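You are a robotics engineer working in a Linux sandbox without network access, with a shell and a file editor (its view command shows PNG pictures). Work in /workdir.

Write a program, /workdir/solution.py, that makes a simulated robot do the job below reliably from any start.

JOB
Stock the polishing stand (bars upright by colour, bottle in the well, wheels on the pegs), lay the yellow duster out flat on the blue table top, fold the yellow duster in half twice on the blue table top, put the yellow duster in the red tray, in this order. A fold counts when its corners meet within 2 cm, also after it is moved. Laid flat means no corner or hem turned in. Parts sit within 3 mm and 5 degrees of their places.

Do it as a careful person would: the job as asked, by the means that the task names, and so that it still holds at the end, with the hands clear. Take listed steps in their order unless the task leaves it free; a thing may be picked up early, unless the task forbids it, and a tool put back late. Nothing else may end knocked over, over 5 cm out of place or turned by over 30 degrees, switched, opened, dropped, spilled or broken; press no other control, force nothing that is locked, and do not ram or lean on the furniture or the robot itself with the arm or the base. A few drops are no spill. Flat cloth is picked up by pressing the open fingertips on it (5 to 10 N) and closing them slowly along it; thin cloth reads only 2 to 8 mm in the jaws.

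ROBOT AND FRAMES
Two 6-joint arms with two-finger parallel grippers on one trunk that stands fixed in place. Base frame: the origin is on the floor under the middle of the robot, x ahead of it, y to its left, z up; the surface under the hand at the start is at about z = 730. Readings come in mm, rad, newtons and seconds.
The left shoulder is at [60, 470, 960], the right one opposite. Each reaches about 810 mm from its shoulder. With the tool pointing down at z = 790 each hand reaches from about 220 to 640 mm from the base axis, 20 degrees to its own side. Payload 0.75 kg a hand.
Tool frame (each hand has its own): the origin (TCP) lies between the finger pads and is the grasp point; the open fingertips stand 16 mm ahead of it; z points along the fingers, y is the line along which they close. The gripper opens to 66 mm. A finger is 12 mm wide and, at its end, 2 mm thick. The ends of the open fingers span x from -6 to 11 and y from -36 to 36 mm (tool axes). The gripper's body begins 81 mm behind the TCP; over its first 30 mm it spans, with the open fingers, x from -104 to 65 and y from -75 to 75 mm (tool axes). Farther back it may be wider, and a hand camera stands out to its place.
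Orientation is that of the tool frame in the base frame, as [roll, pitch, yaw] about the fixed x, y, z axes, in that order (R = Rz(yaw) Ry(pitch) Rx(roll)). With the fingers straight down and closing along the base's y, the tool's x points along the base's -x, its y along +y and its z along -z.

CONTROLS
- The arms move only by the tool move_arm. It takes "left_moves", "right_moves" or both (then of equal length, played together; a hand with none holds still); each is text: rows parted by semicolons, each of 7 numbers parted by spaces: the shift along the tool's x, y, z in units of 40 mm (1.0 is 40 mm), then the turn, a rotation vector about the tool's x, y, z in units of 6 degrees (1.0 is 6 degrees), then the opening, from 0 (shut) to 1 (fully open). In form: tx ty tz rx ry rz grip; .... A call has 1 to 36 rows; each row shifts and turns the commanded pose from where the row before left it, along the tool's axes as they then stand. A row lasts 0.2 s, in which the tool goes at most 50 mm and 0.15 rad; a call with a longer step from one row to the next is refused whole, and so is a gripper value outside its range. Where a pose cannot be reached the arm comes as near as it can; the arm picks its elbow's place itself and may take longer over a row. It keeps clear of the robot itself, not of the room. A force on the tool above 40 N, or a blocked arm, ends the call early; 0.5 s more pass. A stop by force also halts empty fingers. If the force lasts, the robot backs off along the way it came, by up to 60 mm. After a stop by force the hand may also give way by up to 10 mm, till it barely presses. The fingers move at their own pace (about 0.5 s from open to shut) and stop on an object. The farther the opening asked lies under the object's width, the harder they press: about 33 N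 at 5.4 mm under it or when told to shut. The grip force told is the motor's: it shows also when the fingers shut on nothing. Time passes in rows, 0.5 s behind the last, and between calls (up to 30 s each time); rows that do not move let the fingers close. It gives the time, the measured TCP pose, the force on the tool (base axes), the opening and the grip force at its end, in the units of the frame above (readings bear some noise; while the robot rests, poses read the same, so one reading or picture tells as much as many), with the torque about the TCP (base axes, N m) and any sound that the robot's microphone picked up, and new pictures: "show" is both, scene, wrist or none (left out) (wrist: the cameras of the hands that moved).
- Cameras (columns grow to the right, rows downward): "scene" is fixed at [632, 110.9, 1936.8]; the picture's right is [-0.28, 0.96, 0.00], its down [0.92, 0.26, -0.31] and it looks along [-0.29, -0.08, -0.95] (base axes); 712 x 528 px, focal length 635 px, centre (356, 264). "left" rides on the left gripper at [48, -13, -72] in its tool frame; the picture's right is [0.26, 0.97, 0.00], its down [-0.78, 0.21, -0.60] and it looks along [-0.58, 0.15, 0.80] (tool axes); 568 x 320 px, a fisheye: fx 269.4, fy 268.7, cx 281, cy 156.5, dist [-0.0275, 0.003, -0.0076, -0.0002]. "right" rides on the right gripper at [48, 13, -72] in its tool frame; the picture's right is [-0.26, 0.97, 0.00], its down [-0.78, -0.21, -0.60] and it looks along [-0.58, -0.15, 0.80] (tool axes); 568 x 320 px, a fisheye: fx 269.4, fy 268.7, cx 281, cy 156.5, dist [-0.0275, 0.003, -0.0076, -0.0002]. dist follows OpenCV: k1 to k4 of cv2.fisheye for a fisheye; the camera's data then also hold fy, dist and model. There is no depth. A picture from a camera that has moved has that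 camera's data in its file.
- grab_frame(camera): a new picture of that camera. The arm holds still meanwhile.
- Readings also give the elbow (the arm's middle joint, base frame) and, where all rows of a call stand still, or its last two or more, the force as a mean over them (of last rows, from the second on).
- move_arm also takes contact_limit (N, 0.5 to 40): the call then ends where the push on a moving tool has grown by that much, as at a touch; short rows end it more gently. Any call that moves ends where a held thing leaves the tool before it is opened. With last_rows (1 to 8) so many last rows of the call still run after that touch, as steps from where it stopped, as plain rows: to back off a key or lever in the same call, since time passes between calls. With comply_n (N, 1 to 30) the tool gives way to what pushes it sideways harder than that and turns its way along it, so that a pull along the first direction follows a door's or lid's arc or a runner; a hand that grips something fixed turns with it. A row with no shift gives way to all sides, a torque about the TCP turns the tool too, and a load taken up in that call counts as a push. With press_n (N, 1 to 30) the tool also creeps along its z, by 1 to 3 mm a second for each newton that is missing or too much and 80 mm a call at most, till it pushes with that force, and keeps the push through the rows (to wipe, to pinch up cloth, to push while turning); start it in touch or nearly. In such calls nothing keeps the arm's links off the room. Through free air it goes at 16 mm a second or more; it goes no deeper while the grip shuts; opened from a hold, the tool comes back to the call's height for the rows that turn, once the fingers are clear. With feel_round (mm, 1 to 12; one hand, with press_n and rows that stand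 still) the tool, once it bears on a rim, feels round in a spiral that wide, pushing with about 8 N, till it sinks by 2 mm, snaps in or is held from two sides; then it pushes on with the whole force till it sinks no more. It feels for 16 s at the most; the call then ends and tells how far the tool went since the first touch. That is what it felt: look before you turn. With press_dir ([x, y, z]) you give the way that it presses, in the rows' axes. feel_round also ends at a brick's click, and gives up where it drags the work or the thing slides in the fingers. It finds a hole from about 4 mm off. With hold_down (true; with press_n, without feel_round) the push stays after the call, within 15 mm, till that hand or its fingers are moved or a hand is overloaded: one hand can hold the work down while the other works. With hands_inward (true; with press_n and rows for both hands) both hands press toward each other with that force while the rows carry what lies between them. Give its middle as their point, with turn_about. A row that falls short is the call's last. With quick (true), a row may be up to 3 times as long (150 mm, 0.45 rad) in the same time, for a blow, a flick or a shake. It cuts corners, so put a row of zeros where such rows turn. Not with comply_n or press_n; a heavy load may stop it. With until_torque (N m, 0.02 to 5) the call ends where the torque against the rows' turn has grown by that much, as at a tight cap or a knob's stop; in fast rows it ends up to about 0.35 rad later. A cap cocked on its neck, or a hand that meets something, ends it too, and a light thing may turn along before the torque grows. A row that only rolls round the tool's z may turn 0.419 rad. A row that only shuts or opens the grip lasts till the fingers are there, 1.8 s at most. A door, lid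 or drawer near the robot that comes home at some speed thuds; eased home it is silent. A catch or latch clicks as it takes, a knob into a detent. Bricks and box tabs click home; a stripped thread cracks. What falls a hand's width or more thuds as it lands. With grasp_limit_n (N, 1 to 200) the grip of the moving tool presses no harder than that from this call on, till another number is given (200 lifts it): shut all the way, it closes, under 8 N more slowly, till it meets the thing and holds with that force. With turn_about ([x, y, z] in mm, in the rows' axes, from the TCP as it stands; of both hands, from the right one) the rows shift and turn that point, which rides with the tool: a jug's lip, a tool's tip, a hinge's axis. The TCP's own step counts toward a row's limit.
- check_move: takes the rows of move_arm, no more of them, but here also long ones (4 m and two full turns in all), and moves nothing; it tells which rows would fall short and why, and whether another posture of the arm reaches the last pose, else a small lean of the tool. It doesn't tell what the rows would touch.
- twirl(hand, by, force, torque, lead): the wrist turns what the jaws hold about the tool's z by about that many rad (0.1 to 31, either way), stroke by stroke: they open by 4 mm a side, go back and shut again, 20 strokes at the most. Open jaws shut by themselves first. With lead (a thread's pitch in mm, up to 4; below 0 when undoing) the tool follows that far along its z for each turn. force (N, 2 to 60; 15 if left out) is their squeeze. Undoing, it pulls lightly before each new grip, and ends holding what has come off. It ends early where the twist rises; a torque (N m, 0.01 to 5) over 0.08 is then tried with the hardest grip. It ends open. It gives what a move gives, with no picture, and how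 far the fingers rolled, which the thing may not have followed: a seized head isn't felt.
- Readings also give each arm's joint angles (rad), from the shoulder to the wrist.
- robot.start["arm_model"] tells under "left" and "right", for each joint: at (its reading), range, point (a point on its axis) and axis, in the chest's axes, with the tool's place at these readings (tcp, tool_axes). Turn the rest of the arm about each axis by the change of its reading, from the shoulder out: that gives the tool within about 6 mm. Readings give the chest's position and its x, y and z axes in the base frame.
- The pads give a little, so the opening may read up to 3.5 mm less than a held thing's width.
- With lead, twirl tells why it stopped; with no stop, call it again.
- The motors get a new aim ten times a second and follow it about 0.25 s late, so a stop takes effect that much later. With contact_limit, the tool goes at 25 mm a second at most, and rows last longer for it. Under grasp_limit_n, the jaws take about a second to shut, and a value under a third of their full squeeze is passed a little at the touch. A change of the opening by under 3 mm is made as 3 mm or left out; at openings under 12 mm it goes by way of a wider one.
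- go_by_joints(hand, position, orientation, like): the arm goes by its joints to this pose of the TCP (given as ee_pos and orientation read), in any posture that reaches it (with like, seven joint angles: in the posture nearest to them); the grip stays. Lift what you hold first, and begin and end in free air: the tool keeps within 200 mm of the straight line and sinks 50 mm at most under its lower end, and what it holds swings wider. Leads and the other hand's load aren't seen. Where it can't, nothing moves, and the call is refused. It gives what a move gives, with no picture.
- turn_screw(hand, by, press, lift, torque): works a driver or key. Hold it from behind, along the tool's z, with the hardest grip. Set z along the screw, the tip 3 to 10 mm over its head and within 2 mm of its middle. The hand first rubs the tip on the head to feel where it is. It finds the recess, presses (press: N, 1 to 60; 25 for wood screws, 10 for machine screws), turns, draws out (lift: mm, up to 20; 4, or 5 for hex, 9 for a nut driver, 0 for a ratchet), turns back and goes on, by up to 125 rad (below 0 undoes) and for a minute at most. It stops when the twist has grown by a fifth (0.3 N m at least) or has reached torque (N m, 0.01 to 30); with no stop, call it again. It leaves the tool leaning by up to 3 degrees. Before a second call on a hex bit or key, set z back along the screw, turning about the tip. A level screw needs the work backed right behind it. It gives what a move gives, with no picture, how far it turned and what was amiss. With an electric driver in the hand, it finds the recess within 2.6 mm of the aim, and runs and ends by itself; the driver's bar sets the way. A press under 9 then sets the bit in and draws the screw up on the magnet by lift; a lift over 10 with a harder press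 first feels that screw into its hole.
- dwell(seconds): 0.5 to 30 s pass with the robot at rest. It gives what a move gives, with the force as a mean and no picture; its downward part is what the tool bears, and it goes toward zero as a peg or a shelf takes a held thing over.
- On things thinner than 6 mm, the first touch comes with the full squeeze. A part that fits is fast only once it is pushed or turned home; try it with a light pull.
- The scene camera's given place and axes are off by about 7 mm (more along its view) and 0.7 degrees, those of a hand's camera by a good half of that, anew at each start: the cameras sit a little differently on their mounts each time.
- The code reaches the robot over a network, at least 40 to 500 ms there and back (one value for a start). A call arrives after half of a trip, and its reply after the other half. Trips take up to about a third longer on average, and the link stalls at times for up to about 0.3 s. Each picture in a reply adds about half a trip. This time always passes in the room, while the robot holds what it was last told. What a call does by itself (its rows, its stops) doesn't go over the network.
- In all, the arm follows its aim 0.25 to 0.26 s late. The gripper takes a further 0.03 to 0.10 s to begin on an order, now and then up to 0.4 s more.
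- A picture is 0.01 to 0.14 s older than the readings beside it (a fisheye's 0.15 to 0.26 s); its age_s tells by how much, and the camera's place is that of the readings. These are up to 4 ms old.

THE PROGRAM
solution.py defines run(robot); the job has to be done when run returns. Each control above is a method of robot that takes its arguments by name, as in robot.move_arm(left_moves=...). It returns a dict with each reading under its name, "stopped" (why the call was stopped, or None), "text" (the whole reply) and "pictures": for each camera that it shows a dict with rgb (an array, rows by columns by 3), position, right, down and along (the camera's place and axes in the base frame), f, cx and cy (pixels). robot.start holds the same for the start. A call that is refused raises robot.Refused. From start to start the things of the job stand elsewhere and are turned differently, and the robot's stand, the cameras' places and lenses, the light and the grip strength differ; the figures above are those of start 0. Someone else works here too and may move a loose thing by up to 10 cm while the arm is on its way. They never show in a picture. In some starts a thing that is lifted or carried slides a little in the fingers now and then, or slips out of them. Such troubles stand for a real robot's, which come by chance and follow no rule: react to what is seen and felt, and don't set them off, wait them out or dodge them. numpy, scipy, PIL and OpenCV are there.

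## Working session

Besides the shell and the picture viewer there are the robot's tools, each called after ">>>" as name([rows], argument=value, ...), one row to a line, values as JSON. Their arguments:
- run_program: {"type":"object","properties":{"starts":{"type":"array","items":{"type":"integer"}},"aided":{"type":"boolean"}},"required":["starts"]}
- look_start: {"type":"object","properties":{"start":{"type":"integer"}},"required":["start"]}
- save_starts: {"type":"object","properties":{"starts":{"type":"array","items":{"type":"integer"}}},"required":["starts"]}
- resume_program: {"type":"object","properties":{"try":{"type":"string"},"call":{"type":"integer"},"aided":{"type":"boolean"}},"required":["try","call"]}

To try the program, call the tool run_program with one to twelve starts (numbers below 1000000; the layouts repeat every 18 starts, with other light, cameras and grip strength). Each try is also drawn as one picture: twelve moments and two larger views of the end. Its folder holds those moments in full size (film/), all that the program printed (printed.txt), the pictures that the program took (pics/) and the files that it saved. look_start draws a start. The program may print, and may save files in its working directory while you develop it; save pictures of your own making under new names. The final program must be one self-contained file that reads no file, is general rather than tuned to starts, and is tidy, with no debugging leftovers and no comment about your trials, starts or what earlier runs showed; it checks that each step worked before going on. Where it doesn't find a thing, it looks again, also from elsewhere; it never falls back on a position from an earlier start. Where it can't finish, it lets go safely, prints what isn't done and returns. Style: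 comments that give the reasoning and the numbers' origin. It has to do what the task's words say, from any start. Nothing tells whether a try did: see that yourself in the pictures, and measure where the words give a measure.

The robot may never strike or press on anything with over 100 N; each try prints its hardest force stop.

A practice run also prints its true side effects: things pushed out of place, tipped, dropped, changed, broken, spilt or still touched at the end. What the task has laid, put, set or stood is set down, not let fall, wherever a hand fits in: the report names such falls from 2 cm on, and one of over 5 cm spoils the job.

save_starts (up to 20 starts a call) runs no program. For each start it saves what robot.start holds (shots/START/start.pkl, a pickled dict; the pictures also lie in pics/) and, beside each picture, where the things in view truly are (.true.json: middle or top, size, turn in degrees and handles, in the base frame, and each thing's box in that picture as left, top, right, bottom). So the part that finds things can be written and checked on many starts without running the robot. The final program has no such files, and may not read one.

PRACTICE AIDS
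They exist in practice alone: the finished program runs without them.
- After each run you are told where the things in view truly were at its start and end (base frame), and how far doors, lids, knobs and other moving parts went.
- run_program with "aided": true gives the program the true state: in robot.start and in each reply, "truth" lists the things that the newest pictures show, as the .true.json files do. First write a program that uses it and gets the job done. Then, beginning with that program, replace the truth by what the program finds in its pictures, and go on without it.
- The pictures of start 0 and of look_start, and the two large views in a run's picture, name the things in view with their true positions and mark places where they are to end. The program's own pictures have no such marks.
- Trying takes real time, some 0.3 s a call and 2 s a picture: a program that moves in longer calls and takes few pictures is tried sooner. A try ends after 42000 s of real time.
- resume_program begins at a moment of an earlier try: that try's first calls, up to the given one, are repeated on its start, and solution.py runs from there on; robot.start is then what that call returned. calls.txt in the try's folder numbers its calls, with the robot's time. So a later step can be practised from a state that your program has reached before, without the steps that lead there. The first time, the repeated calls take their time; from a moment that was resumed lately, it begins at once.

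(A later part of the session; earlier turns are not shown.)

```bash
cd /workdir && wc -l src/* && cat src/80_fold.py
```

```text
   104 src/00_head.py
   237 src/10_arm.py
   219 src/20_vision.py
   313 src/30_world.py
   218 src/40_parts.py
    78 src/45_room.py
   365 src/50_stock.py
   219 src/55_cloth.py
   268 src/60_hands.py
   362 src/70_duster.py
   274 src/80_fold.py
    50 src/90_job.py
  2707 total
# ---------------------------------------------------------------- folding, and the tray
#
# A pinch on the table gets only the top layer. So the doubled duster is laid with its left end on the tray's rim,
# where a finger can get under it, and the second fold leaves a bulge that serves the same purpose.

HALF = SIDE / 2
SPINE_SPAN = 46.0                       # a pinch this wide bends the duster sharply where the first fold is to be
STRIP_HALF = HALF / 2 - 4               # from the doubled duster's open edge to its middle line; the fold's bend takes the rest
OVERHANG = 24.0                         # with less the end slides off the rim, with more it sags into the tray
RAMP_LOSS = 2.0                         # what the ramp up to the rim takes of the length, less the hems' roundness
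CREST = 28.0                            # the second fold's bulge is highest so far inside its outline
# Height and slant in degrees of the finger that is to get under that bulge: just clear of the table, then scraping on it.
SCOOPS = [(3.0, 42), (1.0, 42), (-1.0, 32)]
GAPE = 40.0


def double_lay(run):
    """How far before their end, and how high, the fingertips go as they lay the doubled duster. The hems touch down
    on a shallow ramp, so that the table sweeps curled corners open; the longer the `run`, the surer."""
    return [(run, HALF + 14), (run, HALF - 7), (0.45 * run, 90), (28, 45), (3, 23), (0, 20)]


def gliding(arm, stations, speed):
    """A path from where a hand stands through stations. Each has a point for the fingertips and, in degrees,
    the heading, the lean, and how far the fingers trail behind as the hand goes to its left."""
    heading, pitch, back = Rotation.from_matrix(arm.pose.R @ DOWN).as_euler("ZXY", degrees=True)
    rows = paced([(*tips(arm), heading, -back, -pitch), *((*point, *angles) for point, *angles in stations)], speed)
    return [tips_at(row[:3], *row[3:] * (DEG, DEG, -DEG)) for row in rows[1:]]


def levelled(pose, point):
    """A hand that leans as at this pose, but with its jaws level and its fingertips at a point."""
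    heading, _, back = Rotation.from_matrix(pose.R @ DOWN).as_euler("ZXY")
    return tips_at(point, heading, -back)


def gaping(shut, width, way=UP):
    """The pose at which only the finger on the side `way` has moved to open the jaws to a width."""
    return shut.moved(width / 2 * shut.R[:, 1] * np.sign(shut.R[:, 1] @ way))


K = dict(spy=False)  # dbg


class Folder(Spreader):
    open_side = 1                       # 1 if the folded duster's hems face away from the robot, else -1

    def rim_before(self, point):
        """The nearest point of the outer edge of the tray's rim along the lane."""
        return self.tray((self.tray.inv()(at(point, 0))[0], -TRAY_HALF, 0))[:2]

    def gazing(self, arm, eye, target, rightward):
        """The pose whose camera is at `eye`, has the picture's right toward `rightward`, and sees `target`
        half way between the fingertips and the picture's top."""
        sight = unit(target - eye)
        right = unit(rightward - rightward @ sight * sight)
        return Pose(eye, np.c_[right, np.cross(sight, right), sight] @ rot((-21 * DEG, 0, 0))) * self.mount(arm).inv()

    def corner_heights(self, cloth, side):
        """How high the right and the left corner of the far (`side` 1) or the near (-1) hem stand. Between two
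        pictures from places side by side, an edge shifts the more, the higher it is."""
        arm, ahead, base, height = self.left, cloth.frame()[1], 180.0, 220.0
        corners, left = cloth.quad(), np.r_[left_of(ahead), 0]
        corners = sorted(corners[np.argsort(side * corners @ ahead)[2:]], key=lambda corner: corner @ left[:2])
        target = at(np.mean(corners, 0) - 20 * side * ahead, 0)
        pose, seen = self.gazing(arm, at(target[:2] - (40 + 80 * side) * ahead, height), target, -left), []
        for way in (-1, 1):
            self.fly(arm, pose.moved(way * base / 2 * left), opening=FULL_OPEN)
            seen.append(cloth_in(self.look(arm), 0))
        note("HEM VIEWS", side, [each.view.number for each in seen if each], np.round(corners, 1).tolist())
        if not all(seen):
            return np.zeros(2)
        shifts = np.array([norm(afar.outline[afar.free & (norm(afar.outline - corner) < 60)][:, None] - above.outline).min(1).max(initial=0)
                           for corner, (above, afar) in zip(corners, (seen, seen[::-1]))])
        return height * shifts / (base + shifts)

    def spine_place(self, side):
        """Where the first fold has to lie if the hems are to end up beyond it (`side` 1) or before it (-1)."""
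        x = max(PLATFORM_X + 140, self.tray.p[0] - TRAY_HALF + 5) + (HALF - 14) * (side < 0)
        return np.array([x, self.rim_before((x + 60 * side, 0))[1] + OVERHANG + RAMP_LOSS - HALF])

    def choose_side(self, cloth):
        """Decide which half is to come on top. A creased corner that stands up does little harm there, but underneath
        it is tucked in, the left one most easily."""
        self.open_side = 1
        if self.right_reach(self.spine_place(-1) - (HALF - 13) * Y) < 735:
            near, far = (self.corner_heights(cloth, side) for side in (-1, 1))
            near, far = true_heights(self, near, far)  # dbg
            self.open_side = 1 if norm(near * (0.8, 1)) < norm(far * (0.8, 1)) else -1

    def fold_first(self, cloth):
        """Lift the duster by its middle line, so that the halves hang down evenly and no corner is bent in the jaws.
        Then draw it onto the table with the hems trailing."""
        self.choose_side(cloth)
        side, ahead, corners = self.open_side, cloth.frame()[1], cloth.quad()
        right, left = (corners[np.argsort(way * corners @ left_of(ahead))[:2]].mean(0) for way in (1, -1))
        # The second fold's bend takes more of the outer layer, so the top one is set a little to the right.
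        across = unit(left - right - 3 * side * ahead)
        # The first fold's bend takes 9 mm more of the half that comes to lie underneath.
        centre, width = cloth.chord((left + right) / 2 + 4.5 * side * ahead, across, 24)
        pair = self.best_pair(*(self.pinch_options(arm, centre + (way * (width / 2 - 13) + 2) * across, across, (0,), SPINE_SPAN)
                                for arm, way in zip(self.arms, (1, -1))))
        if not pair:
            self.slide(cloth, -angle_of(ahead), self.bed - (5, 8))
            raise Lost
        # The slack that the duster lay with is drawn out, so that the fold runs straight between the hands.
        apart = self.pinch_both(*pair[1:], SPINE_SPAN, together=True) + np.clip(0.7 * (SIDE - width), 0, 6)
        goals = {arm: arm.pose.raised(TABLE_Z + 32 - tips(arm)[2]) for arm in self.arms}
        for _ in range(2):              # the aims have crept under the table top, so the first call falls short
            self.bear({arm: line(arm.pose, goal, 10) for arm, goal in goals.items()})
        end, here, behind = self.spine_place(side), (tips(self.left) + tips(self.right)) / 2, side * X
        run = min(230.0, self.farthest - 70 - end[0] if side > 0 else end[0] - self.bed[0] + HALF + 15)
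        while run > 155 and self.right_reach(end + run * behind - apart / 2 * Y) > 740:     # farther out the hand has to lean too much
            run -= 5
        note("run", run, "side", side)
        points = [at(here, 70), at(here, HALF + 26), *(at(end + step * behind, height + TRAY_RIM / 2) for step, height in double_lay(run))]
        self.carry_both(points[:4], apart, 15, slope=TRAY_RIM / apart)
        self.carry_both(points[4:], apart, 22, slope=TRAY_RIM / apart)
        # The rear fingers stay while the jaws open, and then stroke down what stood in them.
        widths = (13.0, 32.0, 50.0)
        self.play({arm: [arm.pose.moved(np.r_[-width / 2 * behind, 0]) for width in widths] for arm in self.arms}, dict.fromkeys(self.arms, widths))
        self.play({arm: through([arm.pose, *(levelled(arm.pose, at(tips(arm)[:2] - 28 * behind, floor + height)) for height in (12, 70))], 10)
                   for arm, floor in zip(self.arms, (TRAY_RIM, 0))})

    def strip_ends(self, cloth):
        """The point at which the strip's middle line crosses the rim, and its right end. Both are taken from the
        open edge, on which the corners lie."""
        middle, ahead, _ = cloth.frame()
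        left, out = left_of(ahead), self.open_side * ahead
        on_rim = middle + (self.rim_before(middle) - middle) @ left * left
        crossing = cloth_in(cloth.view, TRAY_RIM + 2).edge(on_rim - 14 * left, out, 8) + 14 * left - STRIP_HALF * out
        return crossing, cloth.edge(cloth.edge(middle - (HALF - 26) * left, out, 15) - STRIP_HALF * out, -left, 40)

    def overhang(self, cloth):
        return SIDE - RAMP_LOSS - norm(np.subtract(*self.strip_ends(cloth)))

    def drift(self, end, way):
        """How far the strip's end, last seen at `end`, has since been drawn along `way`; nil if a hand hides it."""
        cloth = cloth_in(self.look(), 2 * LAYER)
        offsets = cloth.outline[cloth.free] - end if cloth else np.zeros((0, 2))
        shifts = offsets[(np.abs(cross(offsets, way)) < 40) & (np.abs(offsets @ way) < 20)] @ way
        note("drift", len(shifts), float(np.median(shifts)) if len(shifts) else 0, np.round(np.array(true(self, "yellow duster")[0]["own_corners"])[self.order] - (0, 0, 730)).astype(int).tolist() if true(self, "yellow duster") else "")
        return (np.median(shifts) if len(shifts) > 25 else 0.0) * way

    def fold_second(self, cloth):
        """Take both layers flat between the fingers where they overhang the rim, and lay that end on the other."""
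        arm, (crossing, right) = self.left, self.strip_ends(cloth)
        ahead = cloth.frame()[1]
        left, heading, low = left_of(ahead), angle_of(ahead), TRAY_FLOOR + 2.5

        def hand(inside, height, width):
            return gaping(tips_at(at(crossing + inside * left, height), heading, 0, -45 * DEG), max(width, 6))

        note("overhang", self.overhang(cloth), "skew", (crossing - right) @ ahead)
        self.fly(arm, hand(45, 80, GAPE), opening=GAPE)
        self.go(arm, hand(45, 9, GAPE), hand(34, low, GAPE), hand(15, low, GAPE), speed=12)
        widths = closing(GAPE, 7)
        self.play({arm: [hand(11, np.interp(width, (13, GAPE), (TRAY_RIM + 3, low)), width) for width in widths]}, {arm: widths})
        self.check_hold(arm)
        if arm.width < 2.1:             # two layers read more, so one has stayed behind: draw the end to its place
            note("ONE LAYER", arm.width)
            self.go(arm, arm.pose.moved(np.r_[np.clip(2 * (OVERHANG + 3 - self.overhang(cloth)), -6, 10) * left, 3]), speed=5)
            raise Lost
        # The end may sag, so the length of the duster tells better than the picture how deep the grip is.
        held, right = tips(arm)[:2], right + self.drift(right, left)
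        depth, skew = SIDE - RAMP_LOSS - (held - right) @ left, (crossing - right) @ ahead
        hinge = right + (held - crossing) @ ahead * ahead + HALF * left
        # The arc is 2 mm slack, lest it drag the lower half, and ends 1 mm far, since the end creeps back as it is let go.
        radius, goal = HALF - depth - 2, at(hinge - (HALF - depth + 1) * left, 20)
        # The fingers turn with the end as far as the arm's reach allows, lest they crease it.
        last = max(pitch for pitch in range(-30, 41, 2) if pitch == -30 or arm.room(tips_at(goal - (0, 25, 0), heading, 0, pitch * DEG)) > 0.02)
        note("grip", arm.width, "depth", depth, "last", last)
        stations = [(at(hinge + radius * np.cos(angle * DEG) * left + skew * max(0.0, 1 - angle / 70) * ahead,
                        radius * np.sin(angle * DEG) + LAYER * (1 + angle / 90)), heading / DEG, 0, np.interp(angle, (40, 90, 130), (45, 0, -last)))
                    for angle in (25, 45, 70, 90, 115, 140, 160)]
        stations.append((goal, heading / DEG, 0, -last))
        self.bear({arm: gliding(arm, stations[:4], 14)})
        drift = np.r_[self.drift(right, left), 0]
        self.bear({arm: gliding(arm, [(point + drift, *angles) for point, *angles in stations[4:]], 14)})
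        note("laid", arm.width, tips(arm) - goal)
        # The finger under the end is drawn out, and the other one strokes the end down.
        out, height = np.r_[-left, 0], tips(arm)[2]
        opened = [gaping(arm.pose, width, -out) for width in (13, 20)]
        self.play({arm: opened}, {arm: (13, 20)})
        self.go(arm, opened[-1].moved(24 * out + (TABLE_Z + 15 - height) * UP), opened[-1].moved(28 * out + 50 * UP), speed=10)

    def scoop(self, fold, ahead, height, pitch):
        """Shut the slanting jaws on a fold. The lower fingertip slides in under it at this height, and the upper one
        comes straight down on its crest; any other way it would pull the top layer along."""
        arm, out, widths = self.left, np.r_[left_of(ahead), 0], np.r_[GAPE + 4, closing(GAPE + 4, 4)]
        path = [gaping(tips_at(at(fold, height) + (gap * np.cos(pitch) - CREST) * out, angle_of(ahead), -8 * DEG, -pitch), gap)
                for gap in widths.clip(13)]
        note("scoop", height, min(map(arm.room, path)), self.obstacles().clearance(path[0](hand_points(44))), self.obstacles().clearance(path[-1](hand_points(6))))
        self.fly(arm, path[0].raised(60), opening=widths[0])
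        self.go(arm, path[0].raised(4), speed=15)
        self.settle({arm: path[0]})
        if K["spy"]: wpeek(self, "before")  # dbg
        self.play({arm: path[1:]}, {arm: widths[1:]})
        if K["spy"]: wpeek(self, "held")  # dbg

    def into_tray(self, cloth):
        """Take the packet by its second fold, which bulges so that a slanting finger slides under it, and draw it
        over the rim into the tray. Hung up, its layers would shift on each other."""
        arm, (middle, ahead, _) = self.left, cloth.frame()
        for height, pitch in SCOOPS:
            self.scoop(cloth.edge(middle, left_of(ahead), 15), ahead, height, pitch * DEG)
            if holding(arm):
                break
            self.let_go(arm)
        self.check_hold(arm)
        way, heading = self.tray.R[:2, 1], self.tray.yaw / DEG
        end = self.tray.p[:2] + (HALF / 2 - 8) * way
        stations = [(at(tips(arm)[:2] + 12 * way, 40), angle_of(ahead) / DEG, -8, pitch)]
        stations += [(at(end - step * way, height), heading, -8, trail)
                     for step, height, trail in ((170, 70, 30), (70, 70, 28), (15, 36, 28), (0, 15, 25))]
        if K["spy"]: self.bear({arm: gliding(arm, stations[:2], 14)}); wpeek(self, "lifted"); stations = stations[2:]  # dbg
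        self.bear({arm: gliding(arm, stations, 14)})
        if K["spy"]: wpeek(self, "laid")  # dbg
        self.let_go(arm)

    def unfold(self):
        """Pinch the top layer alone, and lay the duster out by that. Returns the letter of that move, if any.

        Hung from any other place, a duster that has been folded falls into the same folds again.
        """
        cloth, away = self.duster(), self.open_side > 0
        _, ahead, size = cloth.frame()
        if size[0] > HALF + 45 or cloth.area < 0.8 * size.prod():
            return ""
        if cloth.middle[1] < self.lane[1]:
            self.slide(cloth, -angle_of(ahead), (self.bed[0] - HALF + 45 * (not away), self.lane[0] + 25) + size / 2)
            self.release()
            cloth = self.duster()
            corners = cloth.rectangle()
            ways = unit(corners - np.roll(corners, 1, 0))
            hem = min((Hem(corners[k - 1] + 12 * ways[k], corners[k] - 12 * ways[k], 1, size[1] > LONG_GRIP) for k in range(4)),
                      key=lambda hem: self.open_side * hem.inward[0])
            hem = hem if away else Hem(hem.end, hem.start, -1, hem.whole)       # it starts at the corners, on the right
            grip = self.hem_grip(cloth, hem, True, 10, away)
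            if grip:
                self.lay_forward(hem, grip, True) if away else self.lay_back(hem, grip)
                return "W" if not hem.whole else "F" if away else "L"
        self.trail(cloth, sorted(cloth.corners(), key=lambda corner: corner.point @ (-self.open_side, 1)), 12)
        return "T"

    def is_flat(self, cloth):
        return cloth.flat(BLUNT + 4)

    def is_strip(self, cloth):
        return cloth.folded(SIDE) and abs(self.overhang(cloth) - OVERHANG) < 21

    def is_packet(self, cloth):
        return cloth.folded(HALF)

    def is_stowed(self, cloth):
        return self.is_packet(cloth) and np.abs((cloth.outline - self.tray.p[:2]) @ self.tray.R[:2, :2]).max() < TRAY_HALF

    def fold_and_stow(self, cloth):
        """Take the flat duster through both folds and into the tray. False if it has to be spread anew."""
        # Each step, the height at which the outline then lies, and the tests for the states before and after it.
        for step, height, unchanged, worked in ((self.fold_first, 2 * LAYER, self.is_flat, self.is_strip),
                                                (self.fold_second, 3 * LAYER, self.is_strip, self.is_packet),
                                                (self.into_tray, 3 * LAYER + TRAY_FLOOR, self.is_packet, self.is_stowed)):
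            for _ in range(4):
                with suppress(Failed):  # the picture tells what has come of it
                    step(cloth)
                self.release()
                cloth = self.duster(height)
                report(self, step.__name__, cloth, worked(cloth))  # dbg
                if worked(cloth) or not unchanged(cloth):
                    break
            if not worked(cloth):
                return False
        return True
```

```bash
cd /workdir && cat /tmp/q.py; cat dev/t125.py; cat dev/t123.py; cat dev/main_f.py
```

```text
from t123 import *
for T in TS:
    w=world(T); e=w.spine_place(-1); cols=w.obstacles(); p=e+(53,-133)
    print(T,e.round(),round(w.right_reach(p)),[(l,round(min(w.right.room(tips_at(at(p,z),np.pi/2,l*DEG)) for z in (12,70)),2),round(cols.clearance(tips_at(at(p,12),np.pi/2,l*DEG)(hand_points(50))))) for l in range(6,55,6)])
for apart in (190,210,226,240,250,262):
    print(apart,[round(hands_gaps(*([tips_at(at((0,s*apart/2),50),-s*np.pi/2,max(0,least_lean(apart)),0,r*DEG*s-s*TOE)] for s in (1,-1))).min()) for r in (-10,0,10)])
from t123 import *
lib.peek=lambda *a:None; import time; lib.time=time; lib.pickle=pickle; lib.true=lambda *a:[]
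src=open('/workdir/dev/main_f.py').read(); exec(src[src.index('def packet_views'):src.index('_report =')],lib.__dict__)
for T in TS:
  print('T',T); d=np.array([T[0]-493,T[1]-230,0.])
  def W():
        w=world(T)
        def send(rows,o):
            for a in rows: a.width=a.opening=2.5
        w.send=send; play=w.play; w.worst=[]
        def p2(paths,openings=None,**o):
            cols=w.obstacles()
            for a,path in paths.items():
                ws=np.resize(np.atleast_1d((openings or {}).get(a,a.opening)),len(path)); c=min(cols.clearance(p(hand_points(x))) for p,x in zip(path,ws)); r=min(a.room(p) for p in path)
                if c<12 or r<.03: w.worst.append('%d:%s%d/%.2f'%(len(w.log),a.name[0],c,r))
            return play(paths,openings,**o)
        w.play=p2
        for a in w.arms: a.find_aim=lambda:0
        return w
  def view(n,s,h):
        v=load('/workdir/runs/162_start89/v%d.pkl'%n); v.number=n; v.pose=v.pose.moved(s); return cloth_in(v,h)
  b0=restore('/workdir/runs/162_start89/ck360.pkl').bed
  lib.true_heights=lambda w,a,b:(w.park(w.left),np.ones(2),np.zeros(2))[1:]
  w=W(); c=view(360,np.r_[w.bed-b0-(6,4),0],2); w.look=lambda *a:c.view; w.fold_first(c); print('  F1',' '.join(w.worst))
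  s=np.array([max(317,T[0]-143)-350,d[1],0])
  for side in (1,-1):
    w=W(); w.open_side=side; c=view(397,s,7.5); w.look=lambda a:(print('     ',a.name,(a.pose*w.mount(a)).p.round(),round(np.arccos(-a.pose.R[2,2])/DEG)),c.view)[1]; lib.packet_views(w,c,str(side)); print('  PV',' '.join(w.worst))
    for n in (380,397):
        w=W(); w.open_side=side; st=[view(n,s,5)]; w.duster=lambda:st[-1]; sl=w.slide
        def slide(c,a,g): sl(c,a,g); st.append(view(n,s+np.r_[g-c.middle,0],5))
        w.slide=slide; print('  UN',side,n,w.unfold(),' '.join(w.worst))
from dry import *
def world(T):
    d=np.array([T[0]-493,T[1]-230,0.]); w=restore('/workdir/runs/162_start89/ck360.pkl'); w.given['table']=w.given['table']+d; w.given['stand']=w.given['stand']+d; w.tray=w.tray.moved(d)
    for p in w.seated: p.__init__(p.colour,p.pose.moved(d))
    return w
def gazing(w,arm,eye,target,rightward):
    sight=unit(target-eye); right=unit(rightward-rightward@sight*sight)
    return Pose(eye,np.c_[right,np.cross(sight,right),sight]@rot((-21*DEG,0,0)))*w.mount(arm).inv()
TS=((493,230),(493,180),(493,80),(442,30),(442,130),(393,30),(393,80))
if __name__=='__main__':
  for T in TS:
    w=world(T); cols=w.obstacles(); print(T,'bed',w.bed)
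    for side in (-1,1):
        t=at(w.bed+(side*126,0),0); o=[]
        for arm in w.arms:
          for r in (1,-1):
            ok=[]
            for d in (-60,0,40,80,120,160,200):
                p=gazing(w,arm,t+(-side*d,0,220),t,np.array([0,r,0.])); ps=[p.moved((0,y,0)) for y in (-90,90)]
                if min(map(arm.room,ps))>.03 and min(cols.clearance(q(hand_points(66))) for q in ps)>15: ok.append(d)
            o.append('%s%+d %s'%(arm.name[0],r,ok))
        print('   side',side,o)
    w.rolls=dict(left=0,right=0); y=w.rim_before((400,0))[1]+26-146
    print('   fwd',[x for x in range(430,520,10) if w.within_reach(at((x,y),22),266)],[x for x in range(230,300,10) if w.within_reach(at((x,y),152),266)])
LIMIT = 55 * 60
_next = Spreader.next_move
class Timeout(Exception): pass
def _limited(self, *a):
    if time.time() - _STATE['w0'] > LIMIT: raise Timeout
    return _next(self, *a)
Spreader.next_move = _limited
_run, _attempt = run, Worker.attempt
def _noted(self, work, words):
    ok = _attempt(self, work, words); note('DONE' if ok else 'UNDONE', words); checkpoint(self)
    return ok
Worker.attempt = _noted
def run(robot):
    try:
        _run(Spy(robot))
    except Exception:
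        note(traceback.format_exc())
def true_corners(w): return np.array(true(w, 'yellow duster')[0]['own_corners']) - (0, 0, 730)
def true_heights(w, near, far):
    w.park(w.left)
    if not true(w, 'yellow duster'): w.look()
    a = true_corners(w); loc = a[:, :2] - a[:, :2].mean(0); z = np.array([a[np.argmax(loc @ s), 2] for s in ((-1, -1), (-1, 1), (1, -1), (1, 1))])
    note('HEIGHTS', near, far, 'true', z)
    return z[:2] + 2, z[2:]
def packet_views(w, cloth, tag):
    q = cloth.rectangle(); m = q.mean(0); c = q[np.argmax((q - m) @ (w.open_side, -1))]; out = unit(c - m); t = at(c - 15 * out, 5); cols = w.obstacles(); ns = []
    for slant in (20, 42):
        best = None
        for a, dist, roll in itertools.product(w.arms, (150, 190, 230), np.arange(0, 360, 15) * DEG):
            p = w.gazing(a, t + dist * np.r_[np.sin(slant * DEG) * out, np.cos(slant * DEG)], t, rot_z(roll)[:, 0]); pts = p(hand_points(66))
            if a.room(p) > 0.05 and cols.clearance(pts) > 15 and pts[:, 2].min() > TABLE_Z + 35 and abs(wrap(heading_of(p) - bearing(a, p.p))) < 150 * DEG:
                cost = dist / 100 + np.arccos(-p.R[2, 2])
                if not best or cost < best[0]: best = cost, a, p
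        if best:
            _, a, p = best; w.park(w.other(a)); w.fly(a, p, opening=66); ns.append(w.look(a).number)
    note('PACKET', tag, ns, list(map(float, c.round(1))), list(map(float, out.round(3)))); w.park()
_report = report
def report(w, tag, cloth, ok=None):
    _report(w, tag, cloth, ok)
    if tag == 'fold_second' and cloth.frame()[2].max() < 175: packet_views(w, cloth, tag)
_fs = Folder.fold_and_stow
def _is_packet(w, cloth):
    a = np.array([t for t in pickle.load(open('v%03d.pkl' % cloth.view.number, 'rb'))['truth'] if t['name'] == 'yellow duster'][0]['own_corners'])
    return cloth.folded(HALF) and (norm(a[:, None] - a).max() < 22 and time.time() - _STATE['w0'] > 0.68 * LIMIT or cloth.middle[1] > w.lane[1])
Folder.is_packet = _is_packet
```

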